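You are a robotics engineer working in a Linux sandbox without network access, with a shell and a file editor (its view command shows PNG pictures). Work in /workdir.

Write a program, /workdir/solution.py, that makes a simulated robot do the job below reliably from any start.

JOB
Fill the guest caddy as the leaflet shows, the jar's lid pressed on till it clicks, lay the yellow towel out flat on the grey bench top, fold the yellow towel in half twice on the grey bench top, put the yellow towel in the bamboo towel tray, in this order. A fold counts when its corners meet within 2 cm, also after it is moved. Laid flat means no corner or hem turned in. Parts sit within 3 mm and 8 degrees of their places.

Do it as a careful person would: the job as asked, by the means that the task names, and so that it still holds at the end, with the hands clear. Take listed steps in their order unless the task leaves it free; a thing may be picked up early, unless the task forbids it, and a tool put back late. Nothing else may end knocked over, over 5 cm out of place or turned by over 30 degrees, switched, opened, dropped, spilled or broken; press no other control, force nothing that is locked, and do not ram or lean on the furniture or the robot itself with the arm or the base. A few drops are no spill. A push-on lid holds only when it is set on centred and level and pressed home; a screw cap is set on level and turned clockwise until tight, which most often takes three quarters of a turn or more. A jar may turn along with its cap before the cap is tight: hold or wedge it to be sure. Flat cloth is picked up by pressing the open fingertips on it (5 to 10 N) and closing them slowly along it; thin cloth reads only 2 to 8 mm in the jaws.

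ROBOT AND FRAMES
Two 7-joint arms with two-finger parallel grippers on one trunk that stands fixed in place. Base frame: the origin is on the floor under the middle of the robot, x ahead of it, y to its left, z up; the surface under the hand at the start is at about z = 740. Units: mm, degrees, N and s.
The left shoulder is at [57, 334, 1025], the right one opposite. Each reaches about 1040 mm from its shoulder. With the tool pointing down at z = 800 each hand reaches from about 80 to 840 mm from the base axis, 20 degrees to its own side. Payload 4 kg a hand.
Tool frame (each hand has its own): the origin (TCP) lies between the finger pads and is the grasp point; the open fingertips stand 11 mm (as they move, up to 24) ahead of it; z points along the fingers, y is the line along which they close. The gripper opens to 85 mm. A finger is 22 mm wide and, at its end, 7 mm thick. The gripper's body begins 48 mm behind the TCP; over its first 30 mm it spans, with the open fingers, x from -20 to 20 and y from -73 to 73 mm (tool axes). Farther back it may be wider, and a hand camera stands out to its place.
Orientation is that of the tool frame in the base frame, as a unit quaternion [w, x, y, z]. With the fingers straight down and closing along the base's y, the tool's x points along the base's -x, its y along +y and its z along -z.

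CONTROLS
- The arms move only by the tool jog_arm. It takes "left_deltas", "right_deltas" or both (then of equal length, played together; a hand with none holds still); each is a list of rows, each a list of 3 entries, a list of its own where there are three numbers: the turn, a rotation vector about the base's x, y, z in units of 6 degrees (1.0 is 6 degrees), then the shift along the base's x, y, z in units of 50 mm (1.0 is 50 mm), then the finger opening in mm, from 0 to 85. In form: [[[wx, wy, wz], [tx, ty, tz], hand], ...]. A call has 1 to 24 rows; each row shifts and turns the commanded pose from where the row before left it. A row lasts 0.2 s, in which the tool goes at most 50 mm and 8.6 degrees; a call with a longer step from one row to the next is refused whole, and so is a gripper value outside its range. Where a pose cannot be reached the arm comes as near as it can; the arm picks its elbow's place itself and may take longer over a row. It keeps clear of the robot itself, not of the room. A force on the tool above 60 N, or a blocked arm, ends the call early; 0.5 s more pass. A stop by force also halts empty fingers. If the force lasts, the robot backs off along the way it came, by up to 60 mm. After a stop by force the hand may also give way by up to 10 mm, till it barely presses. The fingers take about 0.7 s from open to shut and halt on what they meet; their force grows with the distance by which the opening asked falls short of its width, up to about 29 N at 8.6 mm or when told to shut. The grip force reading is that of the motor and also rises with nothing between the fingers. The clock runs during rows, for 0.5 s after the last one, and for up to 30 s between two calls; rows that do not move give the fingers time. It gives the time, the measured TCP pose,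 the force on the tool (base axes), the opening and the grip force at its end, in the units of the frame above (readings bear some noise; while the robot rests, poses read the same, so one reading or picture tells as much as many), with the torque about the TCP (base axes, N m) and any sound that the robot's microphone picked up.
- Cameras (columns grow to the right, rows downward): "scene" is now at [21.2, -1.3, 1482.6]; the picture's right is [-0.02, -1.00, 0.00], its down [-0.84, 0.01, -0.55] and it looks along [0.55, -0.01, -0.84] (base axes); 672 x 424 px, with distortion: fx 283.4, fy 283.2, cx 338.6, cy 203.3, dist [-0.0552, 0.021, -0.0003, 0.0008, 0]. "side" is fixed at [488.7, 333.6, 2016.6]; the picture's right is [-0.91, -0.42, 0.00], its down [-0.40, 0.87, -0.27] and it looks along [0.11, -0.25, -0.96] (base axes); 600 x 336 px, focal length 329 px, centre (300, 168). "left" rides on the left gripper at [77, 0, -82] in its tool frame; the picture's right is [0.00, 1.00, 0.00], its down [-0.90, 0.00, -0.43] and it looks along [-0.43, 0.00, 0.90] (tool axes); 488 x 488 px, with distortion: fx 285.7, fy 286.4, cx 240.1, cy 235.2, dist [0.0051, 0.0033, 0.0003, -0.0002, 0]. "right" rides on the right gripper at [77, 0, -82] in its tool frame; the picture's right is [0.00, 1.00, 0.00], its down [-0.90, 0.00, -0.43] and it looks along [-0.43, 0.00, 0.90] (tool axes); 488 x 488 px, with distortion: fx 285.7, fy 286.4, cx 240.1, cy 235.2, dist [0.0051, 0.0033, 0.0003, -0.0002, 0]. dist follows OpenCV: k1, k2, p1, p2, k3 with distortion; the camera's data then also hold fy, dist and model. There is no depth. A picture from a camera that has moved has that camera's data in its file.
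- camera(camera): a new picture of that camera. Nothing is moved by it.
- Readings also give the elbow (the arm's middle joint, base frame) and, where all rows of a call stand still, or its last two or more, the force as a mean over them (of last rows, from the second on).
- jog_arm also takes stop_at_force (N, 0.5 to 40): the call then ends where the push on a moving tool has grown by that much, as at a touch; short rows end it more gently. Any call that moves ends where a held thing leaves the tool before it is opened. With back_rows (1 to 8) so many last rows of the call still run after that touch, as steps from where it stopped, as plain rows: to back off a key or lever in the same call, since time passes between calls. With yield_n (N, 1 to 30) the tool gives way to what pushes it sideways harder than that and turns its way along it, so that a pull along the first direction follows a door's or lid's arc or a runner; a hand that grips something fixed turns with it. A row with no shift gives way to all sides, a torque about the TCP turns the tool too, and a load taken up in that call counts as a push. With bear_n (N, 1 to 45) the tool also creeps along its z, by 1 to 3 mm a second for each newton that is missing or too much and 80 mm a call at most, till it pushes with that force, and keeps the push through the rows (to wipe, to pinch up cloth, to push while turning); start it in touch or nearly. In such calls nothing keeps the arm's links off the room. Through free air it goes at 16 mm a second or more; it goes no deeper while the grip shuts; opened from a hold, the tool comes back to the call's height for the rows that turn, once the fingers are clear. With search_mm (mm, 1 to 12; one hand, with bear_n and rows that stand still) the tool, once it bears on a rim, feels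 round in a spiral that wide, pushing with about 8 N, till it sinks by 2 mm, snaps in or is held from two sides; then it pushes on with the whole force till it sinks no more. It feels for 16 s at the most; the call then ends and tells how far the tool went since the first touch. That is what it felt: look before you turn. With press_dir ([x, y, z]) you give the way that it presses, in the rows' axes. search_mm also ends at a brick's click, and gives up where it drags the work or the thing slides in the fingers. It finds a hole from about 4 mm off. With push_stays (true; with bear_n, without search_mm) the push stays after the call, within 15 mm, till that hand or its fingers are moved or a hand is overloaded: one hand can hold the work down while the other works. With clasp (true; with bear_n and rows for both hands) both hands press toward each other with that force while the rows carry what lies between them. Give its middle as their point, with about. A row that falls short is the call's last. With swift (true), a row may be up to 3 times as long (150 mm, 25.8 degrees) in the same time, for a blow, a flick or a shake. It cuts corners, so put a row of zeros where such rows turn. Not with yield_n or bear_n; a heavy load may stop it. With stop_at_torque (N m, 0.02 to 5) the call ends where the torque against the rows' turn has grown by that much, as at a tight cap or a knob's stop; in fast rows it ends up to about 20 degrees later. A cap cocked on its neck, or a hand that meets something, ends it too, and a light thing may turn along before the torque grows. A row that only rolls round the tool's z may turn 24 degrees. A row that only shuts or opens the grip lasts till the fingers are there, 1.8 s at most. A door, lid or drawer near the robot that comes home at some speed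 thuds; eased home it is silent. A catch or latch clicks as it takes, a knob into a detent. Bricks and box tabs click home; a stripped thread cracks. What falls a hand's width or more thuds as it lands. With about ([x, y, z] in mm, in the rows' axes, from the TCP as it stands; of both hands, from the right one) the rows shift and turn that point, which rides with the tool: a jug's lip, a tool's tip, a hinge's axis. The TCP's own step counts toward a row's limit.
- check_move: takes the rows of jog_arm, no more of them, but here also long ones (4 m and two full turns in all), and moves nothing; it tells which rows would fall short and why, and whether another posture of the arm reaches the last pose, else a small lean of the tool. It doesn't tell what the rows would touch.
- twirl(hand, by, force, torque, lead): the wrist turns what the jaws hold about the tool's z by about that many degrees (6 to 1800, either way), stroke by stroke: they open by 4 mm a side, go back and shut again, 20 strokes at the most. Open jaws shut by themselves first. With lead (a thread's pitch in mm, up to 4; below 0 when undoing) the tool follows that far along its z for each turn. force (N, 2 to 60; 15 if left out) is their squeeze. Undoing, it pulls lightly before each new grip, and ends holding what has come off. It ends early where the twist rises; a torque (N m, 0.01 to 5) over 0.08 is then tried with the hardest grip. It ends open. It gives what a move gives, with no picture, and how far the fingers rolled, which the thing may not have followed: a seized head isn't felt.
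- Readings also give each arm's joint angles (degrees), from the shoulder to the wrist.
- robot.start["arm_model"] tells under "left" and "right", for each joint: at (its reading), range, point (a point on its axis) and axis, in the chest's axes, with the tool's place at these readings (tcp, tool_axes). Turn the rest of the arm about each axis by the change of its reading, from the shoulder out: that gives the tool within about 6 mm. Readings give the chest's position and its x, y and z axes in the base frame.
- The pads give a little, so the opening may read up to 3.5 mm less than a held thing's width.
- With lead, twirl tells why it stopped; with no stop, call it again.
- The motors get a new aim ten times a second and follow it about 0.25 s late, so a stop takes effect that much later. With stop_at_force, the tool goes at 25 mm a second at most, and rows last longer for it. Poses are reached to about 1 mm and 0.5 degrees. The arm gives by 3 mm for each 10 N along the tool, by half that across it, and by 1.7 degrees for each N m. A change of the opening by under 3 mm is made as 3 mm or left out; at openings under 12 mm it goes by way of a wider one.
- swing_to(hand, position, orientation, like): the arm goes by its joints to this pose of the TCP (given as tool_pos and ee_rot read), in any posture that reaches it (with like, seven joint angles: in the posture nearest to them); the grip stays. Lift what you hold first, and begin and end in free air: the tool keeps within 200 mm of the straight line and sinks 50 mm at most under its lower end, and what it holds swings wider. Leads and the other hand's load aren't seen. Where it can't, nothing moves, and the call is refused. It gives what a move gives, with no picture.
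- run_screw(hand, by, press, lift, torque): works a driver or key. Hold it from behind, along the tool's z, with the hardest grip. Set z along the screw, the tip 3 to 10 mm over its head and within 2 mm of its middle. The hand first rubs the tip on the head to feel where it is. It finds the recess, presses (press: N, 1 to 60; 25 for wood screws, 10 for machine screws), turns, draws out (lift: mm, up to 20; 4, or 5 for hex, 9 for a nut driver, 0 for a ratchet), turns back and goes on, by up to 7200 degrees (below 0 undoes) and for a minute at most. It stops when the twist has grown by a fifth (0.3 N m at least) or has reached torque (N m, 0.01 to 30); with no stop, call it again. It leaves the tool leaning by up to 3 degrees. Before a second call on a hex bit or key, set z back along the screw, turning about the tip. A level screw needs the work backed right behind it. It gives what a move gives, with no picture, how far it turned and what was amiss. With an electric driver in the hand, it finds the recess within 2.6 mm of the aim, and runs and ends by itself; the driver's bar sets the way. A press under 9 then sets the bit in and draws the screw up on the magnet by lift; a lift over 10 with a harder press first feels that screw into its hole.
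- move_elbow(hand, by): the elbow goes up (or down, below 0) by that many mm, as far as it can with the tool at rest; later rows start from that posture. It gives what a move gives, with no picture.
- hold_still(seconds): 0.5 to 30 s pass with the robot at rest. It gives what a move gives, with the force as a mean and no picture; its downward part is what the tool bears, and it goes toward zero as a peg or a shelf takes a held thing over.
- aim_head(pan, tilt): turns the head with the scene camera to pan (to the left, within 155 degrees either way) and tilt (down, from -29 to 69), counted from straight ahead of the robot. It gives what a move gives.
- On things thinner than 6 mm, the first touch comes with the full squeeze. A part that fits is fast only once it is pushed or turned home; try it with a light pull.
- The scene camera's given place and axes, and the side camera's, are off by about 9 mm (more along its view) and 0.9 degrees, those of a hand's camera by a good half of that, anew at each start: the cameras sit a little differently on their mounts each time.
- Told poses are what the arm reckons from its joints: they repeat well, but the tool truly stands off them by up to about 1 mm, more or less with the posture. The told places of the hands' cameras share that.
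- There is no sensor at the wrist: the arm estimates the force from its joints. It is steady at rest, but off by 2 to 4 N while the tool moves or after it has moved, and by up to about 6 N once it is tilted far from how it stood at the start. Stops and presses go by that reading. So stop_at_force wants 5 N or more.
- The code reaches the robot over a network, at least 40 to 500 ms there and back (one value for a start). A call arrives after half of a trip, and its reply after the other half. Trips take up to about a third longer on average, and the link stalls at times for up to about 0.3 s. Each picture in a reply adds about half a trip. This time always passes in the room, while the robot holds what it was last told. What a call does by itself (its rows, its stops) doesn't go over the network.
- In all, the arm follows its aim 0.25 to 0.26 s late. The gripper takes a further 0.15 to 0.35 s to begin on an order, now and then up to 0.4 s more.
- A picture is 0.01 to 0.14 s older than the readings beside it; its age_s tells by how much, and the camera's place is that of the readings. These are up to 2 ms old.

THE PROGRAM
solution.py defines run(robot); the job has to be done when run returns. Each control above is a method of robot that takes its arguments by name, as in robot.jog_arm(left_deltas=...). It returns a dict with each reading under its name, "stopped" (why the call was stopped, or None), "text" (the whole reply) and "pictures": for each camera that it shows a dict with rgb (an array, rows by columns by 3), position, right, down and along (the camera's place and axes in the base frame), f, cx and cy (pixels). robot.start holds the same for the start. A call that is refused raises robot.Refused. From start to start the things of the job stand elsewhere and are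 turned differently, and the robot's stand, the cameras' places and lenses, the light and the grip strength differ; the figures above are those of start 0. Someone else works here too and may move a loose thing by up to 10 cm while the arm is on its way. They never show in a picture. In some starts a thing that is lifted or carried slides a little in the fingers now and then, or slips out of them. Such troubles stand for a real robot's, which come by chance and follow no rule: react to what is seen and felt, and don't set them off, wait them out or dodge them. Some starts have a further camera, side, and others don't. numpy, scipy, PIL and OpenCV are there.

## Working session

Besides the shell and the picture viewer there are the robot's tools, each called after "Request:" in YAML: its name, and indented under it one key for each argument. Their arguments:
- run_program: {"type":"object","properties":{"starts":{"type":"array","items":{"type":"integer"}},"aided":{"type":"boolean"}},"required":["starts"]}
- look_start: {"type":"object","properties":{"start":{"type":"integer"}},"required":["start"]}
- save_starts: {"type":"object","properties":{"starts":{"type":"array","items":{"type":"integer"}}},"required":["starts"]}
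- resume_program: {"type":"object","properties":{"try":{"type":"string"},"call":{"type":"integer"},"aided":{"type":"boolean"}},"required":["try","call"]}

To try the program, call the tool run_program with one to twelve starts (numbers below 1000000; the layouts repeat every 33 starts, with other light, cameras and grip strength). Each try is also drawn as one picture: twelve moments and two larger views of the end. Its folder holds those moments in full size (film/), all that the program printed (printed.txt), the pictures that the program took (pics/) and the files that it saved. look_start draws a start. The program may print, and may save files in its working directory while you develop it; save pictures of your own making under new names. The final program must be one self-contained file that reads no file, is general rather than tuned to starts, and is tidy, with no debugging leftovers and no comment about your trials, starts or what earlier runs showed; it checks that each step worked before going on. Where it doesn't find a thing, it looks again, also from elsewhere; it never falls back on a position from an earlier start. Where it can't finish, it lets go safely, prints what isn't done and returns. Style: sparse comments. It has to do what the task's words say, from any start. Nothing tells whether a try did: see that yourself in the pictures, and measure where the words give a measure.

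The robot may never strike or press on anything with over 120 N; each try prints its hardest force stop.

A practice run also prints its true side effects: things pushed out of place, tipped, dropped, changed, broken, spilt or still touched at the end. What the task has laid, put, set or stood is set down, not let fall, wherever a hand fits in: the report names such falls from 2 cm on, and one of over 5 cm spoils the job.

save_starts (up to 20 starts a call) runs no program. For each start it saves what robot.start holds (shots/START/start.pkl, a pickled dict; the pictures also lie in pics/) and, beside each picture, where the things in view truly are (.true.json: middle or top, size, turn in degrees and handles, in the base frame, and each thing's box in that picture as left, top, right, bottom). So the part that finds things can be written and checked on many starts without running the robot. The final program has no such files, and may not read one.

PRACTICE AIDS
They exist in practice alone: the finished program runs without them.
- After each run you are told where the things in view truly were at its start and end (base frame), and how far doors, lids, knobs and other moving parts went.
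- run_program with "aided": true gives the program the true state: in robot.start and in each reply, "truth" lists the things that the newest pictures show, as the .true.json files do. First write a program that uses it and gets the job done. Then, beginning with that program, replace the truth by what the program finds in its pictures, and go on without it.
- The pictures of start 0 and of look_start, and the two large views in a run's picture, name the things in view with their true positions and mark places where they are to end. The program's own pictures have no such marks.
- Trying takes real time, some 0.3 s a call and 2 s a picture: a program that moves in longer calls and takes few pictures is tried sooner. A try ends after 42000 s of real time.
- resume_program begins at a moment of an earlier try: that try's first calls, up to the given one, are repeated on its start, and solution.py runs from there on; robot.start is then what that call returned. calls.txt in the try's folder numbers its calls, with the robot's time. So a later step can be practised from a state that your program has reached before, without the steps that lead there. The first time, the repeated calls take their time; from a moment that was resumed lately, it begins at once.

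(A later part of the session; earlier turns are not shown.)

```bash
cd /workdir/dev; cat p50_cloth.py p55_towel.py
```

```text
# ---------------------------------------------------------------- handling cloth

LEANS = {0: 0, 16: 1.6, -16: 1.6, 30: 3, -30: 3}
HOVER = 130.0
PRESS = {"press_dir": [0, 0, -1]}
Spot = namedtuple("Spot", "p height along tilt", defaults=(0.0,))


def flat(degrees):
    return toward(degrees)[:2]


class Pinch(namedtuple("Pinch", "p along thickness opening dip follow force corner shut", defaults=(3.0, 52.0, 0.0, True, 10.0, None, 0.0))):
    """Fingers that close on the line along, which points into the cloth; the outer one may dip to the bench beside it."""

    @classmethod
    def on_hem(cls, corner, side):
        """A flat layer only gathers along a hem; side is -1 for the one clockwise of the corner's middle line."""
        along = corner.inward + side * corner.angle / 2
        return cls(corner.p + 31 * flat(along) + 11 * flat(along - 90 * side), along, corner=corner)

    @classmethod
    def across(cls, corner):
        """A corner that is creased already gathers across its middle line."""
        depth = np.clip(28 / np.tan(np.radians(corner.angle / 2)), 26, 60)
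        return cls(corner.p + depth * flat(corner.inward), corner.inward + 90, 3, 36, 0, False, 7, corner)

    def spot(self, corner, height, inward):
        """Where the fingertips are when the pinched corner is at a place."""
        turned = inward - self.corner.inward
        return Spot(corner + turn(Z, turned)[:2, :2] @ (self.p - self.corner.p), height, self.along + turned)

    @property
    def sweep(self):
        """The hand follows its outer finger, so that the inner one keeps the rest of the towel in place."""
        return toward(self.along) * self.follow * (self.opening / 2 - 4)


class Hold:
    """A pinch, with the side that the hand faces and its lean about the closing line."""

    def __init__(self, hand, pinch, twist, lean):
        self.hand, self.pinch, self.twist, self.lean = hand, pinch, twist, lean
        down = self.pose(Spot(pinch.p, pinch.thickness + 2, pinch.along), level=pinch.opening > 0)
        R = turn(toward(pinch.along + 90), -np.degrees(pinch.dip / (pinch.opening + 7))) @ down.R
        self.down = Pose(down.apply([0, 0, 24]) - 24 * R[:, 2] - pinch.dip / 2 * Z, R)

    def pose(self, spot, level=False):
        """The tool's pose with the fingertips at a spot; its tilt leans the wrist ahead."""
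        R = turn(toward(spot.along + 90), spot.tilt) @ facing(spot.along + self.twist, self.lean)
        tips = vec(spot.p, self.hand.rig.bench.z + spot.height)
        pose = self.hand.eased(Pose(tips - 24 * R[:, 2], R), R[:, 1] if level else None)
        return pose.shifted(Z * 11 * np.abs(pose.R[2, :2]).sum())

    @property
    def place(self):
        return self.hand.pose.apply([0, 0, 24])[:2]

    @property
    def along(self):
        return self.hand.pose.R[:, 1] * -np.sign(self.twist)


class Fingers:
    """Pinches, carries and drags cloth. A path is a function that gives the spots for a hold."""

    def __init__(self, rig):
        self.rig, self.holds = rig, {}

    def plan(self, pinches, path):
        """The cost of the best holds for the pinches, and those holds with their poses."""
        @functools.cache
        def option(hand, twist, lean):
            if hand in pinches:
                hold = Hold(hand, pinches[hand], twist, lean)
                poses = [hand.eased(hold.down.shifted(HOVER * Z)), hold.down, *map(hold.pose, path(hold))]
                strain, q, _ = hand.route(poses[0], poses[1:], heed=len(pinches) == 1)
            else:
                hold, q = self.holds[hand], hand.joints
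                poses = [hand.pose, hand.pose, *map(hold.pose, path(hold))]
                track = hand.chain.follow(q, poses)
                strain = min(hand.strain(track), 9) if track else np.inf
            return strain, hold, poses, strain < 10 and [hand.chain.body(q) for q in hand.chain.stations(q, poses)]

        hands = [hand for hand in self.rig.hands[::-1] if hand in pinches or hand in self.holds]
        manners = [((twist, lean), cost) for twist in (90, -90) for lean, cost in LEANS.items()]
        choices = itertools.product(*[manners if hand in pinches else [((0, 0), 0)] for hand in hands])
        best, chosen = np.inf, None
        for choice in sorted(choices, key=lambda choice: sum(cost for _, cost in choice)):
            cost = sum(cost for _, cost in choice)
            if cost >= best:
                break
            options = [option(hand, *manner) for hand, (manner, _) in zip(hands, choice)]
            if all(bodies for *_, bodies in options):
                gap = min(map(apart, options[0][3], options[1][3])) if len(hands) == 2 else np.inf
                cost += sum(strain for strain, *_ in options) + max(0, 30 - gap) / 5
                if gap > 12 and cost < best:
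                    best, chosen = cost, [(hold, poses) for _, hold, poses, _ in options if hold.hand in pinches]
        return best, chosen

    def reach(self, path, *choices):
        """Sets the fingers down for the first choice of pinches that comes easily, else for the best one."""
        best, chosen = np.inf, None
        for rank, pinches in enumerate(choices):
            if best > 4 + 3 * rank:
                cost, holds = self.plan(pinches, path)
                if cost + 3 * rank < best:
                    best, chosen = cost + 3 * rank, holds
        if chosen is None:
            raise Trouble("the towel cannot be taken there")
        report("plan", round(best, 1), [(h.hand.name, h.twist, h.lean, h.pinch.opening, h.pinch.p) for h, _ in chosen])
        for hold, poses in chosen:
            other = self.rig.other(hold.hand)
            if other not in self.holds and hold.hand.route(poses[0], poses[1:])[0] >= 10:
                other.park()
            hold.hand.travel(poses[0], poses[1:], grip=hold.pinch.opening)
            self.holds[hold.hand] = hold
        self.rig.move({hold.hand: [hold.down.shifted(30 * Z), hold.down] for hold, _ in chosen}, step=25)
        return [hold for hold, _ in chosen]

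    def pinch(self, path, *choices):
        holds = self.reach(path, *choices)
        steps, force = np.linspace(0, 1, 8), holds[0].pinch.force
        for _ in range(2):
            self.rig.play({hold.hand: [(hold.hand.pose, hold.pinch.opening)] * 3 for hold in holds}, bear_n=force, **PRESS)
            self.rig.play({hold.hand: [(hold.hand.pose.shifted(went * hold.pinch.sweep), max(hold.pinch.shut, hold.pinch.opening * (1 - shut)))
                                       for went, shut in zip([0, *steps, 1], [*steps, 1, 1])] for hold in holds},
                          bear_n=force, **PRESS)
            if self.rig.stopped:
                self.rig.play({hold.hand: [(hold.hand.pose, hold.hand.opening * (1 - shut)) for shut in (*steps, 1)]
                               for hold in holds}, bear_n=force, **PRESS)
            report("pinched", [hold.hand.opening for hold in holds])
            holds = [hold for hold in holds if hold.hand.opening < 2.2]
            if not holds:
                return
            for hold in holds:
                hold.hand.shift(15 * Z, grip=10)
                hold.hand.move(hold.down.shifted(15 * Z), grip=hold.pinch.opening)
                hold.hand.move(hold.down)
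        raise Trouble("the pinch caught no cloth")

    def carry(self, path, part=slice(None), step=35, **options):
        self.rig.move({hand: [hold.pose(spot) for spot in path(hold)[part]] for hand, hold in self.holds.items()},
                      step=step, **options)

    def shake(self, by):
        self.rig.play({hand: [(hand.pose.shifted(sign * by), 0) for sign in (1, -1, 1, -1, 0)] for hand in self.holds}, swift=True)

    def release(self, *hands):
        """Undoes the pinch, so that the gathered cloth unrolls outward."""
        holds = [self.holds[hand] for hand in hands]
        self.rig.play({hold.hand: [(hold.hand.pose.shifted(-t * norm(hold.pinch.sweep) * unit(hold.along * [1, 1, 0])),
                                    16 + t * (hold.pinch.opening - 16)) for t in np.linspace(0, 1, 6)] for hold in holds})
        self.withdraw(*hands)

    def withdraw(self, *hands):
        self.rig.move({hand: [hand.pose.shifted(30 * Z), hand.eased(hand.pose.shifted(HOVER * Z))] for hand in hands})
        for hand in hands:
            self.holds.pop(hand, None)

    def drag(self, strokes, thickness=3.0):
        """Presses shut fingers on the cloth and slides it from one point to another."""
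        def path(hold):
            return [Spot(p, thickness + 2, 0) for p in np.linspace(*strokes[hold.hand], 4)[1:]]

        self.reach(path, {hand: Pinch(start, 0, thickness, 0) for hand, (start, _) in strokes.items()})
        self.carry(path, step=10, bear_n=5, **PRESS)
        self.withdraw(*strokes)


# ---------------------------------------------------------------- the towel

NEAR_HEM = 60.0


class TowelWork(Fingers):
    def __init__(self, rig, caddy):
        super().__init__(rig)
        self.bench, self.caddy = rig.bench, caddy
        self.left, self.right = rig.hands
        self.tray = self.lane = self.tip = None
        rig.obstacles = [(FULL_CADDY, caddy)]

    def at(self, x, y):
        """A point so far in from the bench's front edge and to the left of the free lane's middle."""
        return vec(self.bench.front + x, self.lane + y)

    # ---- looking

    def find_tray(self):
        places = [self.bench.at(*place) for place in ((420, -420), (300, -380), (400, -250))]
        for place in ([self.tray.p] if self.tray else []) + places:
            sighting = search(BAMBOO, [self.right.look_at(place, -40, 0, 400)], standing(0, 0, self.bench.z))
            report("tray", BAMBOO, sighting)
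            if sighting.good and sighting.seen > 0.8:
                self.tray = standing(*sighting.pose.p, wrap(sighting.pose.yaw, 180))
                return
        raise Trouble("the towel tray was not found")

    def prepare(self):
        """Finds the tray, sets the right camera's seat by it, and picks the lane between tray and caddy."""
        self.left.park()
        self.find_tray()
        views = [self.right.look_at(self.tray.p, yaw, pitch, distance)
                 for yaw, pitch, distance in ((15, 12, 290), (-50, 0, 440), (-110, 0, 280))]
        sighting = fit(BAMBOO, self.tray, views, [8, 8, 0.3, 0, 0, 3], (9, 7, 5, 4, 3, 2, 1.5), mount_spread=[4, 4, 6, 0.6, 0.6, 0.6])
        report("calibration", BAMBOO, sighting, self.right.mount)
        if not sighting.good:
            self.right.mount = np.zeros(6)
            raise Trouble("the towel tray does not keep its place from picture to picture")
        self.tray = sighting.pose
        low, high = self.tray.apply(BAMBOO.points)[:, 1].max(), self.caddy.apply(CADDY.points)[:, 1].min()
        self.lane = min((low + high) / 2, low + TOWEL_SHORT / 2 + 60)

    def glance(self, hand, centre, yaw, height):
        eye = vec(centre, self.bench.z + height) - 15 * toward(yaw)
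        for aside in (0, 25, -25, 50, -50):
            pose = hand.eased(Pose(eye, facing(yaw + aside, -8)))
            if hand.route(pose)[0] < 6:
                break
        hand.travel(pose, grip=85)
        view = hand.look()
        view.hide(self.caddy.apply(FULL_CADDY.solids[1]))
        return view

    def survey(self, hand, centre, yaw, height, thickness=3.0, whole=True):
        """The towel's outline; more pictures are taken where it is missing or runs out of sight."""
        views, elsewhere = [], [self.at(*place) for place in ((380, 100), (200, -200), (150, 200))]
        while True:
            views.append(self.glance(hand, centre, yaw, height))
            outline = see_towel(views, self.bench, self.bench.z + thickness)
            note(views[-1], outline)
            if outline is None:
                if not elsewhere:
                    raise Trouble("the towel was not found")
                centre, height = elsewhere.pop(0), 400
            elif whole and outline.blind.any() and len(views) < 3:
                centre = (outline.rim[outline.blind].mean(0) * 2 + outline.middle) / 3
            else:
                return outline

    # ---- laying it flat

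    def abreast(self, stations, span, inward, y=0.0):
        """A path for two corners side by side; inward is the left one's, and the right one's mirrors it."""
        return lambda hold: [hold.pinch.spot(self.at(x, y + hold.hand.side * (span + more) / 2), height, hold.hand.side * inward)
                             for x, height, more in stations]

    def trail(self, corners):
        """Lifts the towel by one of the corners and lays it down in a line behind the right hand."""
        end = vec(self.bench.front + 100, self.bench.middle - 470)
        lines = [heading(self.bench.at(x, 0)[:2] - end) for x in range(150, 400, 20)]
        line = max(lines, key=lambda line: min(norm(end + 540 * flat(line) - self.caddy.p[:2]), 190) + line / 90)

        def path(hold):
            return [Spot(hold.pinch.p, 150, hold.pinch.along),
                    *[hold.pinch.spot(end + run * flat(line), height, line) for run, height in ((490, 500), (255, 255), (30, 30), (0, 14))]]

        self.pinch(path, *[{self.right: Pinch.on_hem(corner, side)} for corner in corners
                           for side in ((-1, 1) if norm(corner.sides[0]) > min(60, norm(corner.sides[1])) else (1, -1))])
        self.carry(path, slice(2), step=40)
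        self.rig.wait(1)
        self.carry(path, slice(2, None))
        return end + 390 * flat(line)

    def lay_diagonal(self, tip):
        """With one corner held, takes the opposite one and lays the diagonal so that the other two show."""
        span = np.hypot(TOWEL_SHORT, TOWEL_LONG) - 12
        path = self.abreast([(220, 200, -20), (280, 310, -15), (280, 310, 0), (350, 270, 0), (230, 150, 0), (100, 35, 0), (70, 14, 0)],
                            span, -90, -10)
        self.pinch(path, *[{self.left: Pinch.on_hem(tip, side)} for side in (-1, 1)])
        self.carry(path, slice(2))
        self.carry(self.abreast([(280, 310, 45)], span, -90, -10), step=3, stop_at_force=5)
        report("span", norm(self.holds[self.left].place - self.holds[self.right].place))
        self.carry(path, slice(2, 3))
        self.shake(45 * Z)
        self.carry(path, slice(3, 4))
        self.rig.wait(1)
        self.rig.picture("scene")
        self.carry(path, slice(4, None), step=25)

    def lay_flat(self, pinches, away):
        """Hangs the towel by a short hem and lays it down along the lane."""
        stations = ([(200, 200, -25), (100, 420, -15), (70, 400, -4), (105, 335, -4), (400, 60, -4), (455, 14, -4)] if away else
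                    [(250, 220, -25), (430, 410, -15), (455, 395, -4), (425, 335, -4), (130, 60, -4), (75, 14, -4)])
        path = self.abreast(stations, TOWEL_SHORT, -135 if away else -45)
        self.pinch(path, pinches)
        self.carry(path, slice(3))
        self.rig.wait(1)
        self.rig.picture("scene")
        self.carry(path, slice(3, None), step=25)
        self.release(*self.rig.hands)

    def open_up(self, outline, attempt):
        """From any heap to a towel that lies roughly flat."""
        def promise(corner):
            return norm(corner.p - outline.middle) - 2 * abs(corner.angle - 90) if self.tip is None else -norm(corner.p - self.tip)

        corners = sorted(outline.corners, key=promise, reverse=True)
        if not corners:
            raise Trouble("the towel shows no corner")
        self.tip = None
        tail = self.trail((corners[attempt % min(2, len(corners)):] + corners)[:3])
        held = self.holds[self.right].place
        tip = max(self.survey(self.left, tail, 70, 330, whole=False).corners, key=lambda c: norm(c.p - held), default=None)
        report("tip", tip, tip and norm(tip.p - held))
        if tip is None or norm(tip.p - held) < 400:
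            self.tip = tip and tip.p
            raise Trouble("the towel was not held by a corner")
        self.lay_diagonal(tip)
        self.release(self.right)
        held = self.holds[self.left].place
        peaks = [c for c in self.survey(self.right, self.at(220, -20), -60, 400, whole=False).corners
                 if 215 < norm(c.p - held) < 310 and abs(c.angle - 90) < 25 and c.p[0] > held[0] + 100]
        report("peaks", peaks, held)
        if not peaks:
            raise Trouble("no third corner showed")
        self.lay_flat({self.right: Pinch.on_hem(max(peaks, key=lambda c: c.p[1]), 1)}, away=True)

    def lay_again(self, hems):
        a, b = max(hems, key=lambda hem: min(norm(hem[0].sides[1]), norm(hem[1].sides[0])))
        away = a.p[1] < b.p[1]
        first, second = (self.right, self.left) if away else (self.left, self.right)
        self.lay_flat({first: Pinch.on_hem(a, 1), second: Pinch.on_hem(b, -1)}, away)

    def smooth(self, quad):
        """Drags the near or the far corners to their places, whichever pulls the towel straight."""
        near = quad.points[:, 0].mean() > self.bench.front + NEAR_HEM + TOWEL_LONG / 2 - 10
        x = NEAR_HEM + 22 - 25 if near else NEAR_HEM + TOWEL_LONG - 22 + 15
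        corners = quad.corners[1:3] if near else quad.corners[::3]
        self.drag({hand: (corner.p + 31 * flat(corner.inward), self.at(x, hand.side * (TOWEL_SHORT / 2 - 20)))
                   for hand, corner in zip(self.rig.hands, corners)})

    def spread(self):
        """Works on the towel till it lies flat in the lane; gives its corners."""
        smoothed = laid = opened = 0
        for _ in range(12):
            self.left.park()
            outline = self.survey(self.right, self.at(280, 15), -90, 470)
            quad = outline.quad()
            slack = np.array([TOWEL_LONG, TOWEL_SHORT] * 2) - quad.sides
            astray = quad.points[1:3].mean(0) - self.at(NEAR_HEM + 10, 0)
            report("quad", quad.points.tolist(), [bool(c) for c in quad.corners], quad.gap, slack, astray, quad.yaw)
            whole = all(quad.corners) and quad.gap < 25 and np.abs(slack).max() < 35
            if whole and quad.gap < 7 and slack.max() < 5 and (np.abs(astray) < [35, 20]).all() and abs(quad.yaw) < 4:
                return quad
            try:
                if whole and smoothed < 3:
                    smoothed += 1
                    self.smooth(quad)
                elif outline.short_hems() and laid < 2:
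                    smoothed, laid = 0, laid + 1
                    self.lay_again(outline.short_hems())
                else:
                    smoothed, laid, opened = 0, 0, opened + 1
                    self.open_up(outline, (opened - 1) // 2)
            except Trouble as trouble:
                report("Trouble", trouble)
                self.let_go()
        raise Trouble("the towel could not be laid flat")

    def let_go(self):
        """Lowers whatever is held onto the bench and opens the fingers."""
        for hand, hold in list(self.holds.items()):
            if hand.grip == 0 and hand.opening > 2.2:
                place = np.clip(hold.place, self.at(80, -150), self.at(250, 130)) if hand.pose.p[2] > self.bench.z + 80 else hold.place
                other = self.rig.other(hand)
                if other in self.holds and other.opening > 2.2 and other.grip == 0:
                    place = hold.place
                hand.move(hold.pose(Spot(place, 25, heading(hold.along))), may_stop=True)
        if self.holds:
            self.release(*self.holds)

    # ---- folding

    def fold_over(self, quad):
        """Carries the far corners over onto the near ones and brushes their turned-back tips flat."""
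        far_left, near_left, near_right, far_right = quad.corners
        pinches = {self.left: Pinch.on_hem(far_left, -1), self.right: Pinch.on_hem(far_right, 1)}
        along, across = quad.yaw + 180, unit(near_right.p - near_left.p)
        goals = {self.left: near_left.p + 12 * across, self.right: near_right.p - 12 * across}

        def short_of(*stations):
            return lambda hold: [Spot(goals[hold.hand] - short * flat(along), height, along) for short, height in stations]

        def path(hold):
            run = norm(goals[hold.hand] - hold.pinch.p) - 22 - 63
            arc = [(63 + (1 - t) * run, 22 + lift * (run + 30)) for t, lift in ((0.04, 0.08), (0.38, 0.37), (0.6, 0.37), (0.92, 0.1), (1, 0))]
            return short_of(*arc, (-15, 22))(hold)

        self.pinch(path, pinches)
        self.carry(path, slice(3), step=25)
        self.carry(path, slice(3, 5), step=20)
        self.rig.picture("right"); self.rig.picture("left")
        self.rig.play({hand: [(hand.pose, 30)] for hand in pinches})
        self.carry(short_of((58, 57)))
        for hand in pinches:
            hand.grip = 0
        self.carry(short_of((118, 57), (118, 42), (118, 13.5)), step=20)
        self.carry(short_of((86, 13.5), (64, 31), (48, 33), (24, 21), (-2, 18), (-8, 72)), step=9)
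        self.rig.picture("right"); self.rig.picture("left")
        self.withdraw(*pinches)

    def fold_across(self, quad):
        """Lifts the halved towel by its middle and lays it down to the right."""
        far_left, near_left, near_right, far_right = quad.points
        along = quad.yaw - 90
        near = near_left + (near_right - near_left) * 4 / 9
        pinches = [Pinch(near + inset * flat(quad.yaw), along, 6, 64, follow=False) for inset in (17, 168)]

        def path(hold):
            return [Spot(hold.pinch.p + ahead * flat(along), height, along)
                    for ahead, height in ((-10, 100), (-70, 185), (-70, 160), (-55, 132), (-5, 120), (50, 58), (75, 30))]

        self.pinch(path, dict(zip((self.left, self.right), pinches)), dict(zip((self.right, self.left), pinches)))
        self.carry(path, slice(2), step=30)
        self.rig.wait(1)
        self.rig.picture("right"); self.rig.picture("left")
        self.carry(path, slice(2, 5), step=15)
        self.carry(path, slice(5, None), step=20)
        self.rig.picture("right"); self.rig.picture("left")
        self.release(*self.rig.hands)

    def put_away(self, quad):
        """Pinches the four corners together, lifts the towel and lays it into the tray."""
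        corner, yaw = quad.points[1], self.tray.yaw
        goal = self.tray.apply([-100, 76, 0])[:2]
        pinch = Pinch(corner + 29 * flat(quad.yaw - 40), quad.yaw - 40, 6, 70, 5)

        def path(hold):
            return [Spot(origin + 60 * flat(turned - 40) + ahead * flat(turned - 33), height, turned - 40)
                    for origin, turned, stations in ((corner, quad.yaw, ((25, 80), (100, 180), (150, 260))),
                                                     (goal, yaw, ((175, 260), (185, 205), (110, 135), (5, 50), (0, 36), (8, 20))))
                    for ahead, height in stations]

        self.pinch(path, {self.right: pinch})
        self.rig.picture("right")
        self.carry(path, slice(3), step=20)
        self.rig.wait(1)
        self.rig.picture("scene")
        self.carry(path, slice(3, 5), step=25)
        self.rig.wait(1)
        self.carry(path, slice(5, 7), step=15)
        self.carry(path, slice(7, None), step=8)
        self.rig.picture("right")
        self.release(self.right)
        self.rig.picture("right")
```

```bash
cd /workdir/dev; cat xl.py x25.py x15.py dev_common.py mock.py mockall.sh fake15.py c.sh g.sh
```

```text
SHOW_TOWEL=True
MOCK='V' in os.environ
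x,y=X[:2],Y[:2]
def corners(): return np.array([[336,-300],[330,-321],[324,-321],[327,-329.]]) if MOCK else np.array(TRUTH['yellow towel']['own_corners'],float)[:,:2]
def score(tag):
    t=TRUTH['yellow towel']; d=np.array(t['own_corners'],float)
    print('SCORE',tag,'open',t['lies_open'],'top',t['top_z'],'spread %.0f'%max(norm((a-b)[:2]) for a in d for b in d),d.astype(int).tolist())
def setup(robot):
    rig=Rig(robot); b=rig.bench=truth_bench(robot)
    c=TRUTH['walnut guest caddy']; w=TowelWork(rig,standing(*c['centre'][:2],740,c['yaw'])); w.lane=b.middle-165
    w.tray=standing(*b.at(420,-440))
    return rig,w,rig.left,rig.right
def slide(w,hand,a,b,along,turned=0,thick=22,opening=60):
    path=lambda hold:[Spot(a+t*(b-a),thick-8,along+t*turned) for t in (.33,.67,1)]
    w.reach(path,{hand:Pinch(a,along,thick,opening,0,False)})
    hand.stay(6,bear_n=7,**PRESS); h=hand.pose.p[2]-w.holds[hand].down.p[2]+thick+2
    path=lambda hold:[Spot(a+t*(b-a),h,along+t*turned) for t in (.33,.67,1)]
    w.carry(path,step=12,bear_n=5,**PRESS); w.withdraw(hand)
def fold1(w,c,tilt=30):
    rig=w.rig; L,R=rig.hands
    l,r=(c[0]+c[3])/2,(c[1]+c[2])/2; u=unit(r-l); yaw=heading(u)+90
    P={L:Pinch(l+12*u,yaw,3,56,0,False),R:Pinch(r-12*u,yaw,3,56,0,False)}; half=norm(r-l)/2-13
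    def at(st): return lambda hold:[Spot(w.at(55+a,hold.hand.side*half),h,0,t) for a,h,t in st]
    lay=at([(10,225,tilt),(10,190,tilt),(28,160,tilt),(125,68,tilt),(205,12,tilt),(245,8,tilt),(265,20,tilt),(285,60,tilt)])
    path=lambda hold:[Spot(hold.pinch.p,70,yaw),Spot(hold.pinch.p,205,yaw)]+lay(hold)
    w.pinch(path,P); w.carry(path,slice(3),step=30); rig.wait(1); w.carry(path,slice(3,7),step=20); rig.picture('right')
    w.carry(path,slice(7,8),step=15); rig.picture('right')
    rig.play({h:[(h.pose,24)] for h in P}); w.carry(path,slice(8,10),step=15); rig.picture('right')
    for h in P: h.grip=0
    w.carry(at([(215,60,0),(215,22,0)]),step=20)
    w.carry(at([(240,14,0),(262,9,0),(280,9,0),(285,50,0)]),step=8); rig.picture('right')
    w.withdraw(L,R)
def fold2(w,l,r,depth,T=50,back=64,shut=0):
    """l, r: near corners of the halved towel"""
    rig=w.rig; L,R=rig.hands; u=unit(r-l); along=heading(u); v=flat(along+90)
    P={R:Pinch(l+26*u+15*v,along,6,68,5),L:Pinch(l+26*u+(depth-24)*v,along,6,68,5)}
    goals={R:r+15*v,L:r+(depth-24)*v}; tops={R:22,L:32}; tilt={R:T,L:0}
    def at(st): return lambda hold:[Spot(goals[hold.hand]+a*u,tops[hold.hand]+h,along,t*tilt[hold.hand]) for a,h,t in st]
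    def path(hold):
        start=hold.pinch.p+30*u; run=at([(-back,0,0)])(hold)[0].p-start; n=norm(run)+20
        return [Spot(start+t*run,tops[hold.hand]+6+lift*n,along,k*tilt[hold.hand]) for t,lift,k in ((0.04,0.08,0),(0.38,0.37,0.4),(0.6,0.37,0.8),(0.92,0.1,1),(1,0,1),(1,0,0))]
    w.pinch(path,P); rig.picture('right'); w.carry(path,slice(3),step=25); w.carry(path,slice(3,5),step=20); rig.picture('right')
    w.carry(path,slice(5,6),step=20); rig.picture('right')
    rig.play({h:[(h.pose.shifted(-vec(u,0)*(g/2-4)),g) for g in (20,32,44,56,56,56,56,56)] for h in P}); rig.picture('right')
    rig.move({h:[h.pose.shifted(vec(8*u,45))] for h in P},step=12); rig.picture('right')
    w.withdraw(L,R); rig.picture('right'); score('fold2')
def profile(w,p,hand=None):
    hand=hand or w.left
    R=facing(0,15); pose=Pose(vec(p,750)+[-130,0,115]-R@CAMERA_AT,R)
    hand.travel(pose,grip=85); w.rig.picture(hand.name)
def fold2b(w,l,r,depth,part=5/9,tilt=0,low=24,start=-295,insets=(17,165)):
    rig=w.rig; L,R=rig.hands; u=unit(l-r); along=heading(u); v=flat(along-90)
    apex=l+part*(r-l); base=apex+u*(start-apex[1])
    pinches=[Pinch(apex+i*v,along,6,64,follow=False) for i in insets]
    def at(st): return lambda hold:[Spot(hold.pinch.p-apex+base+a*u,h,along,t) for a,h,t in st]
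    path=lambda hold:[Spot(hold.pinch.p,80,along),Spot(hold.pinch.p,170,along)]+at([(0,180,0),(0,155,tilt),(18,125,tilt),(100,45,tilt),(135,low,tilt),(200,low,tilt)])(hold)
    w.pinch(path,dict(zip((L,R),pinches)),dict(zip((R,L),pinches))); rig.picture('right')
    w.carry(path,slice(3),step=25); rig.wait(1); rig.picture('right')
    w.carry(path,slice(3,7),step=18); rig.picture('right')
    w.carry(path,slice(7,8),step=15); rig.picture('right')
    U=vec(u,0)
    rig.play({h:[(h.pose.shifted(-U*(g/2-5)+Z*k),g) for g,k in ((18,0),(26,0),(34,2),(44,6),(56,10),(56,10),(56,10))] for h in (L,R)}); rig.picture('right')
    w.withdraw(L,R); rig.picture('right'); score('fold2')
    R.park(); profile(w,base+130*u-17*v)
def brush(w,r,u,insets,stations):
    rig=w.rig; L,R=rig.hands; along=heading(u); v=flat(along+90)
    def at(st): return lambda hold:[Spot(r+insets[hold.hand]*v-a*u,h,along) for a,h in st]
    w.reach(at(stations),{h:Pinch(r+i*v-stations[0][0]*u,along,stations[0][1]+6,0) for h,i in insets.items()})
    w.carry(at(stations),slice(3),step=9); rig.picture('right')
    w.carry(at(stations),slice(3,5),step=9); rig.picture('right')
    w.carry(at(stations),slice(5,None),step=9); rig.picture('right')
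    w.withdraw(*insets)
def fold2c(w,l,r,depth,top=(80,178),far=24):
    rig=w.rig; L,R=rig.hands; u=unit(r-l); along=heading(u); v=flat(along+90); U=vec(u,0)
    insets={R:15,L:depth-far}
    P={h:Pinch(l+26*u+i*v,along,6,68,5) for h,i in insets.items()}
    goal=[r-10*u]; more={R:0,L:8}
    def at(st,side=0): return lambda hold:[Spot(goal[0]+(insets[hold.hand]+side)*v-a*u,h+more[hold.hand],along) for a,h in st]
    up=at([(218,35),(150,115),top,(140,112),(115,88)])
    down=lambda hold:at([(78,45),(66,22)],5)(hold)
    path=lambda hold:up(hold)+down(hold)+at([(-30,30)])(hold)
    w.pinch(path,P); rig.picture('right'); w.carry(up,slice(3),step=20); rig.wait(0.5); rig.picture('right')
    w.carry(up,slice(3,5),step=20); rig.picture('right')
    if not MOCK: d=corners(); goal[0]=(d[1]+d[2])/2
    w.carry(down,step=15); rig.picture('right')
    rig.play({h:[(h.pose.shifted(-U*(g/2-4)),g) for g in (20,32,44,56,62,62)] for h in P}); rig.picture('right')
    more[L]=0
    # the rear finger is 31 behind the tips; tips are 5 shorter when open
    b=at([(a-34,h-5) for a,h in ((112,28),(84,27),(64,42),(46,48),(24,38),(4,30),(-4,70))],5)
    w.carry(b,slice(3),step=9); rig.picture('right'); w.carry(b,slice(3,None),step=9); rig.picture('right')
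    w.withdraw(L,R); rig.picture('right'); score('fold2')
def fold2d(w,l,r,depth,far=30,T1=25,T2=45,shut=15,off=25,hang=True):
    rig=w.rig; L,R=rig.hands; u=unit(r-l); along=heading(u); v=flat(along+90); U=vec(u,0)
    insets={R:15,L:depth-far}
    P={h:Pinch(l+26*u+i*v,along,6,68,5,shut=shut if h is R else 0) for h,i in insets.items()}
    goal=[r-off*u]; more={R:0,L:8}; k={R:1,L:0}
    def at(st,side=0): return lambda hold:[Spot(goal[0]+(insets[hold.hand]+side)*v-a*u,h+more[hold.hand],along,t*k[hold.hand]) for a,h,t in st]
    up=at([(205,35,0),(130,120,0),(50,215,T1),(10,255,T1),(10,232,T1),(40,212,T1),(70,184,T1),(140,112,T1),(115,88,T1)])
    down=lambda hold:at([(80,45,T2),(68,20,T2)],5)(hold)
    path=lambda hold:up(hold)+down(hold)
    w.pinch(path,P); rig.picture('right'); w.carry(up,slice(4),step=20); rig.wait(1); rig.picture('right')
    w.carry(up,slice(4,7),step=12); rig.picture('right')
    w.carry(up,slice(7,9),step=15); rig.picture('right')
    if not MOCK: d=corners(); goal[0]=(d[1]+d[2])/2
    w.carry(down,step=15); rig.picture('right')
    rig.play({h:[(h.pose.shifted(-w.holds[h].along*(g/2-6)),g) for g in (24,36,48,60,70,70,70,70)] for h in P}); rig.picture('right')
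    rig.move({h:[h.pose.shifted(-h.pose.R[:,2]*45+U*10)] for h in P},step=8); rig.picture('right')
    w.withdraw(L,R); rig.picture('right'); score('fold2')
def fold1s(w,c,tilt=30,psi=15):
    rig=w.rig; L,R=rig.hands
    l,r=(c[0]+c[3])/2,(c[1]+c[2])/2; u=unit(r-l); yaw=heading(u)+90
    P={L:Pinch(l+15*u,yaw-psi,3,56,0,False),R:Pinch(r-15*u,yaw-psi,3,56,0,False)}; half=norm(r-l)/2-16
    def at(st): return lambda hold:[Spot(w.at(55+a,hold.hand.side*half),h,0,t) for a,h,t in st]
    lay=at([(10,225,tilt),(10,190,tilt),(28,160,tilt),(125,68,tilt),(205,12,tilt),(245,8,tilt),(265,20,tilt),(285,60,tilt)])
    path=lambda hold:[Spot(hold.pinch.p,70,yaw),Spot(hold.pinch.p,205,yaw)]+lay(hold)
    w.pinch(path,P); rig.picture('right'); w.carry(path,slice(3),step=30); rig.wait(1); rig.picture('right'); w.carry(path,slice(3,7),step=20)
    w.carry(path,slice(7,8),step=15); rig.picture('right')
    rig.play({h:[(h.pose,24)] for h in P}); w.carry(path,slice(8,10),step=15); rig.picture('right')
    for h in P: h.grip=0
    w.carry(at([(215,60,0),(215,22,0)]),step=20)
    w.carry(at([(240,14,0),(262,9,0),(280,9,0),(285,50,0)]),step=8)
    w.withdraw(L,R)
def fold2e(w,l,r,depth,far=30,T=50,opening=78):
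    """l: the bottom leaf's near left corner; r: middle of the near right ones"""
    rig=w.rig; L,R=rig.hands; u=unit(r-l); along=heading(u); v=flat(along+90); U=vec(u,0)
    insets={R:15,L:depth-far}
    P={h:Pinch(l+(opening/2-7)*u+i*v,along,6,opening,5) for h,i in insets.items()}
    goal=[r-10*u]; more={R:0,L:8}; k={R:1,L:0}
    def at(st,side=0): return lambda hold:[Spot(goal[0]+(insets[hold.hand]+side)*v-a*u,h+more[hold.hand],along,t*k[hold.hand]) for a,h,t in st]
    up=at([(212,35,0),(160,95,T*.4),(120,92,T*.8)])
    down=lambda hold:at([(78,45,T),(66,20,T)],3)(hold)
    path=lambda hold:up(hold)+down(hold)
    w.pinch(path,P); rig.picture('right'); w.carry(up,step=20); rig.picture('right')
    if not MOCK: d=corners(); goal[0]=(d[1]+d[2])/2
    w.carry(down,step=15); rig.picture('right')
    rig.play({h:[(h.pose.shifted(-w.holds[h].along*(g/2-6)),g) for g in (24,36,48,60,70,70,70,70)] for h in P}); rig.picture('right')
    rig.move({h:[h.pose.shifted(-h.pose.R[:,2]*45+U*10)] for h in P},step=8); rig.picture('right')
    w.withdraw(L,R); rig.picture('right'); score('fold2')
def fold1t(w,c,psi=15):
    rig=w.rig; L,R=rig.hands
    l,r=(c[0]+c[3])/2,(c[1]+c[2])/2; u=unit(r-l); yaw=heading(u)+90
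    P={L:Pinch(l+15*u,yaw-psi,3,56,0,False),R:Pinch(r-15*u,yaw-psi,3,56,0,False)}; half=norm(r-l)/2-13
    def at(st): return lambda hold:[Spot(w.at(65+a,hold.hand.side*half),h,0,t) for a,h,t in st]
    lay=at([(10,205,65),(10,175,65),(70,160,65),(110,140,65),(150,85,50),(212,14,35),(232,22,35),(252,60,35)])
    path=lambda hold:[Spot(hold.pinch.p,70,yaw),Spot(hold.pinch.p,205,yaw)]+lay(hold)
    w.pinch(path,P); w.carry(path,slice(3),step=30); rig.wait(1); rig.picture('right'); w.carry(path,slice(3,8),step=16); rig.picture('right')
    rig.play({h:[(h.pose,24)] for h in P}); w.carry(path,slice(8,10),step=15); rig.picture('right')
    w.withdraw(L,R)
def fold2f(w,l,r,depth,far=30,T=50,opening=78,back=62):
    rig=w.rig; L,R=rig.hands; u=unit(r-l); along=heading(u); v=flat(along+90); U=vec(u,0)
    insets={R:15,L:depth-far}
    P={h:Pinch(l+(opening/2-7)*u+i*v,along,6,opening,5) for h,i in insets.items()}
    goal=[r-10*u]; more={R:0,L:8}; k={R:1,L:0}
    def at(st,side=0): return lambda hold:[Spot(goal[0]+(insets[hold.hand]+side)*v-a*u,h+more[hold.hand],along,t*k[hold.hand]) for a,h,t in st]
    up=at([(212,35,0),(160,95,T*.4),(120,92,T*.8)])
    down=lambda hold:at([(back+12,45,T),(back,20,T)],3)(hold)
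    path=lambda hold:up(hold)+down(hold)
    w.pinch(path,P); rig.picture('right'); w.carry(up,step=20); rig.picture('right')
    if not MOCK: d=corners(); goal[0]=(d[1]+d[2])/2
    w.carry(down,step=15); rig.picture('right')
    rig.play({h:[(h.pose.shifted(-w.holds[h].along*(g/2-6)+Z*max(0,w.holds[h].along[2]*(g-12))),g) for g in (24,36,48,60,70,70,70,70)] for h in P}); rig.picture('right')
    rig.move({h:[h.eased(h.pose.shifted(U*45+Z*32)),h.eased(h.pose.shifted(U*70+Z*45))] for h in P},step=8); rig.picture('right')
    w.withdraw(L,R); rig.picture('right'); score('fold2')
def transfer(w,yy=-450):
    rig=w.rig; L,R=rig.hands
    q=w.survey(R,corners().mean(0)+[100,70],-70,230,12).quad() if not MOCK else Quad(np.array([[530,-165],[325,-165],[325,-320],[530,-320.]]),0,0); print(q.points.tolist())
    a=q.points.mean(0)-10*flat(q.yaw)
    slide(w,R,a,vec(350,yy-4),q.yaw,-q.yaw,thick=16)
    q=w.survey(R,vec(370,-450),-30,230,12).quad() if not MOCK else Quad(np.array([[470,-373],[265,-373],[265,-527],[470,-527.]]),0,0); score('slid'); print(q.points.tolist())
    edge=(q.points[0]+q.points[3])/2
    P=Pinch(edge-25*x,180,12,66,11)
    path=lambda hold:[Spot(p,h,180) for p,h in ((edge-50*x,48),(vec(460,yy),100),(vec(533,yy),115),(vec(588,yy),112),(vec(633,yy),78),(vec(672,yy),48),(vec(690,yy),30))]
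    w.pinch(path,{R:P})
    w.carry(path,slice(3),step=15); w.carry(path,slice(3,7),step=12); rig.picture('right')
    w.release(R)
    w.glance(R,vec(610,-450),-40,240); score('tray')
@guarded
def run(robot):
    rig,w,L,R=setup(robot)
    fold1t(w,np.array([[685,-21],[687,-315],[289,-322],[288,-27.]])); rig.picture('right'); score('fold1')
    d=corners() if not MOCK else np.array([[333,-25],[333,-320]])[[0,1,1,0]]
    if max(norm(d[0]-d[3]),norm(d[1]-d[2]))>22: return
    L.park()
    u=unit(d[1]-d[0]); l=(d[0]+d[3])/2; l=l+u*min((d[0]-l)@u,(d[3]-l)@u)
    fold2f(w,l,(d[1]+d[2])/2,198); L.park()
    transfer(w)
SHOW_TOWEL=True
def score(tag):
    t=TRUTH['yellow towel']; d=np.array(t['own_corners'],float)[:,:2]
    print('SCORE',tag,'open',t['lies_open'],'top',t['top_z'],'spread %.0f'%max(norm(a-b) for a in d for b in d),np.array(t['own_corners']).astype(int).tolist())
@guarded
def run(robot):
    rig=Rig(robot); b=rig.bench=truth_bench(robot); L,R=rig.hands
    if b.room(L.pose.p)<120: L.shift(Y*(b.room(L.pose.p)-120))
    c=TRUTH['walnut guest caddy']
    w=TowelWork(rig,standing(*c['centre'][:2],740,c['yaw']+CADDY_YAW)); w.prepare()
    q=w.spread(); score('flat')
    w.fold_over(q); L.park()
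    q=w.survey(R,q.points[1:3].mean(0)+[100,0],-70,330,9).quad(); report('quad1',q.points.tolist(),q.sides,q.gap); score('fold1')
    w.fold_across(q); L.park()
    q=w.survey(R,q.points.mean(0)+[-20,-20],-70,220,12).quad(); report('quad2',q.points.tolist(),q.sides,q.gap); score('fold2')
    w.put_away(q)
    q=w.survey(R,w.tray.p[:2],-60,250,18).quad(); report('quad3',q.points.tolist(),q.sides,q.gap); score('tray')
CADDY_YAW=0

np.set_printoptions(precision=1, suppress=True, linewidth=200, legacy='1.25')
import os, pickle, builtins, traceback
_LOG = open('log.txt', 'w', buffering=1) if 'runs' in os.getcwd() else None
def print(*a, **k): builtins.print(*a, **k, file=_LOG)
START = int(os.environ.get('N') or (os.getcwd().split('start')[-1].split('_')[0] if 'start' in os.getcwd() else 0))
def resumed(robot):
    if 'arm_model' not in robot.start:
        first = pickle.load(open(f'/workdir/shots/{START % 33}/start.pkl', 'rb'))
        robot.start = {**first, **robot.start, 'resumed': True}
    import glob, json
    for f in glob.glob(f'/workdir/shots/{START % 33}/pics/*.true.json'):
        for t in json.load(open(f))['things']: TRUTH[t['name']] = t
def guarded(f):
    def run(robot):
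        resumed(robot)
        try: f(robot)
        except Exception:
            print(traceback.format_exc()); builtins.print(traceback.format_exc()[-200:])
    return run
_call = Rig.call
TRUTH = {}
import time as _time
_T0 = _time.time(); print('wall clock', _T0)
def _predict(h, rows):
    p, q, big = h.pose, h.joints, 0
    for w, t, g in rows:
        p = Pose(p.p + 50 * np.array(t), turn(w, 6) @ p.R)
        n = h.chain.settle(q, p, 6)[0]; big = max(big, np.abs(n - q).max()); q = n
    return q, big
def _logged(self, control, **a):
    pred = {h: _predict(h, a[h.name + '_deltas']) for h in self.hands if h.name + '_deltas' in a}
    r = _call(self, control, **a)
    for h, (q, big) in pred.items():
        if not r['stopped'] and np.abs(q - h.joints).max() > 6: print('   ELBOW?', h.name, 'predicted', q.round(), 'step', round(big, 1))
    self.n = getattr(self, 'n', 0) + 1
    for t in r.get('truth', []): TRUTH[t['name']] = t
    if control == 'camera':
        t = TRUTH.get('yellow towel')
        print(f'#{self.n} camera', a['camera'], (str(t['own_corners']).replace('.0',''), t['lies_open'], t['top_z']) if t and SHOW_TOWEL else '')
    else:
        hs = [h for h in self.hands if h.name + '_deltas' in a or a.get('hand') == h.name] or self.hands
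        o = {k: v for k, v in a.items() if k not in ('left_deltas', 'right_deltas', 'position', 'orientation', 'like', 'hand')}
        extra = {k: v for k, v in r.items() if not k.startswith(('left_', 'right_', 'chest', 'head', 'truth', 'pictures', 'text', 'time_s', 'stopped')) and 'joints allow' not in k}
        print(f'#{self.n} {control[:5]} t={r["time_s"]} w={_time.time()-_T0:.0f}', o or '', *[f'{h.name[0]} {h.pose.p} j{np.round(h.joints).astype(int)} F{h.force} o{h.opening}' for h in hs], (r['stopped'] or '')[:110], extra or '')
    if r.get('time_s', 0) > CAP: raise RuntimeError('time cap')
    return r
CAP = 1e9
Rig.call = _logged
SHOW_TOWEL = False
def truth_bench(robot):
    for t in robot.start.get('truth', []): TRUTH[t['name']] = t
    b = TRUTH['grey bench top']['top']
    return Bench(b[0] - 390, b[1] + 570, 740.0)
def note(view, o):
    if o is None: return print('   no outline')
    print('   outline area %.0f' % o.area, 'blind %.2f' % o.blind.mean(), *['%s a%d s%d/%d' % (c.p.round(), c.angle, norm(c.sides[0]), norm(c.sides[1])) for c in o.corners])

NAMES={'green bottle':'green shampoo bottle','yellow bottle':'yellow conditioner bottle','blue bottle':'blue shower gel bottle','pink bottle':'pink body milk bottle','jar':'cotton pad jar','tumbler':'white tumbler','soap dish':'guest soap dish','soap':'lavender soap bar','lid':'wooden jar lid','caddy':'walnut guest caddy','towel tray':'bamboo towel tray'}
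def report(what, *a):
    a=list(a)
    if a and isinstance(a[0],Shape):
        sh,s=a[:2]; t=TRUTH.get(NAMES[sh.name],{}); c=s.pose.apply(sh.size*Z/2)
        a[:2]=[sh.name,c,'yaw %.1f'%s.pose.yaw if sh.period else '','q %.2f %.2f %.2f'%tuple(s[1:]),'err',c-vec(t.get('centre',t.get('top',[0,0,0]))),'tilt',t.get('tilt'),'|']
    print('  >',what,*a)
import pickle,json,glob,sys,time
class Mock:
    class Refused(Exception): pass
    def __init__(s,i,ns):
        s.ns=ns; s.start=pickle.load(open(f'/workdir/shots/{i}/start.pkl','rb')); T={}
        for f in glob.glob(f'/workdir/shots/{i}/pics/*.true.json'):
            for t in json.load(open(f))['things']: T[t['name']]=t
        s.start['truth']=list(T.values()); np=ns['np']
        s.st={k:v for k,v in s.start.items() if k not in('arm_model','pictures')}
        s.ch={h:ns['Chain'](s.start['arm_model'][h],np.array(s.start['chest position'])) for h in('left','right')}
        s.q={h:np.array(s.start['arm_model'][h]['at']) for h in s.ch}
    def rep(s):
        for h in s.ch:
            p=s.ch[h].forward(s.q[h])[0]; x,y,z,w=s.ns['Rotation'].from_matrix(p.R).as_quat()
            s.st.update({h+'_tool_pos':list(p.p),h+'_ee_rot':[w,x,y,z],h+'_joint angles':list(s.q[h])})
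        s.st['text']=''; return dict(s.st,pictures={})
    def jog_arm(s,**k):
        np=s.ns['np']
        for h in s.ch:
            rows=k.get(h+'_deltas')
            if not rows: continue
            assert len(rows)<=24
            p=s.ch[h].forward(s.q[h])[0]; worst=99
            for w,t,g in rows:
                k3=3 if k.get('swift') else 1; assert np.linalg.norm(w)*6<=8.6*k3 and np.linalg.norm(t)<=1.0001*k3
                p=s.ns['Pose'](p.p+50*np.array(t),s.ns['turn'](w,6)@p.R)
                s.q[h],e=s.ch[h].settle(s.q[h],p,10); worst=min(worst,s.ch[h].margin(s.q[h]) if e<3 else -99)
            if worst<3: print('   !!!!! LIMIT',h,worst)
            s.st[h+'_opening']=max(g,3.5)
        gap=s.ns['apart'](*[s.ch[h].body(s.q[h]) for h in s.ch])
        if gap<25: print('   !!!!! ARMS',round(gap))
        return s.rep()
    def swing_to(s,hand,position,orientation,like):
        s.q[hand]=s.ns['np'].array(like); return s.rep()
    def hold_still(s,seconds): return s.rep()
    def camera(s,camera): return {'pictures':{camera:s.start['pictures'][camera]},'stopped':None,'text':''}
if __name__=='__main__':
    ns={}; exec(compile(open(sys.argv[2] if len(sys.argv)>2 else '/workdir/solution.py').read(),'solution.py','exec'),ns)
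    t=time.time(); ns['run'](Mock(int(sys.argv[1]),ns)); print(time.time()-t)
#!/bin/bash
# mockall.sh FAKE [starts] : plans of all layouts with the kinematic mock
cd /workdir; cat solution.py dev/$1 > /tmp/s.py; shift
one(){ V=0 N=$1 python3 dev/mock.py $1 /tmp/s.py > /tmp/mock_$1.txt 2>&1; }; export -f one
echo ${@:-$(seq 0 32)} | tr ' ' '\n' | OMP_NUM_THREADS=1 xargs -P2 -I{} bash -c 'one {}'
SHOW_TOWEL=False
import types
_n=[0]
def _poly(pts):
    pts=np.array(pts,float); rim=np.vstack([np.linspace(a,b,200)[:-1] for a,b in zip(pts,np.roll(pts,-1,0))]); return Outline(rim,np.zeros(len(rim)))
def search(shape,views,*a): return Sighting(standing(*views[0].hand.rig.bench.at(420,-440)),1,1,1)
def fit(shape,pose,*a,**k): return Sighting(pose,1,1,1)
def _survey(w,hand,centre,yaw,height,thickness=3,whole=True):
    w.glance(hand,centre,yaw,height); i=_n[0]; _n[0]+=1; at=w.at
    rect=lambda x0,x1,y0,y1:_poly([at(x1,y1),at(x0,y1),at(x0,y0),at(x1,y0)])
    if i==0:
        c=vec(TRUTH['yellow towel']['own_corners'][2][:2]); return _poly([c,c+100*flat(15),c+[220,120],c+[150,200],c+[60,190],c+100*flat(105)])
    if i==1:
        A=w.holds[w.right].place; h=heading(centre-A); t=A+455*flat(h); return _poly([A,t+110*flat(h-135),t,t+110*flat(h+135)])
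    if i==2: return _poly([at(70,235),at(70,-255),at(305,235-176)])
    if i==3: return rect(85,465,-147,147)
    if i==4: return rect(35,415,-147,147) 
    if i==5 and START%2: return _poly([at(452,110),at(415,147),at(60,147),at(60,-147),at(452,-147)])
    if i==5: _n[0]+=1
    if i in(5,6): return rect(75,467,-147,147)
    if i==7: return rect(80,285,-147,147)
    return rect(80,290,-110,50)
TowelWork.survey=_survey
#!/bin/bash
cd /workdir; grep -E "camera|SCORE|pinched|Error|Trouble|FOLD" runs/$1*/log.txt -h | sed -e "s/[',()]//g" -e 's/ camera//' -e 's/\] \[/|/g' | cut -c1-130
#!/bin/bash
# g.sh RUNPREFIX REGEX [width]
cd /workdir/runs; for d in $1*; do grep -E "$2" $d/log.txt | sed -e 's/  */ /g' -e 's/\[ /[/g' -e "s/^/${d##*start}:/" | cut -c1-${3:-160}; done
```

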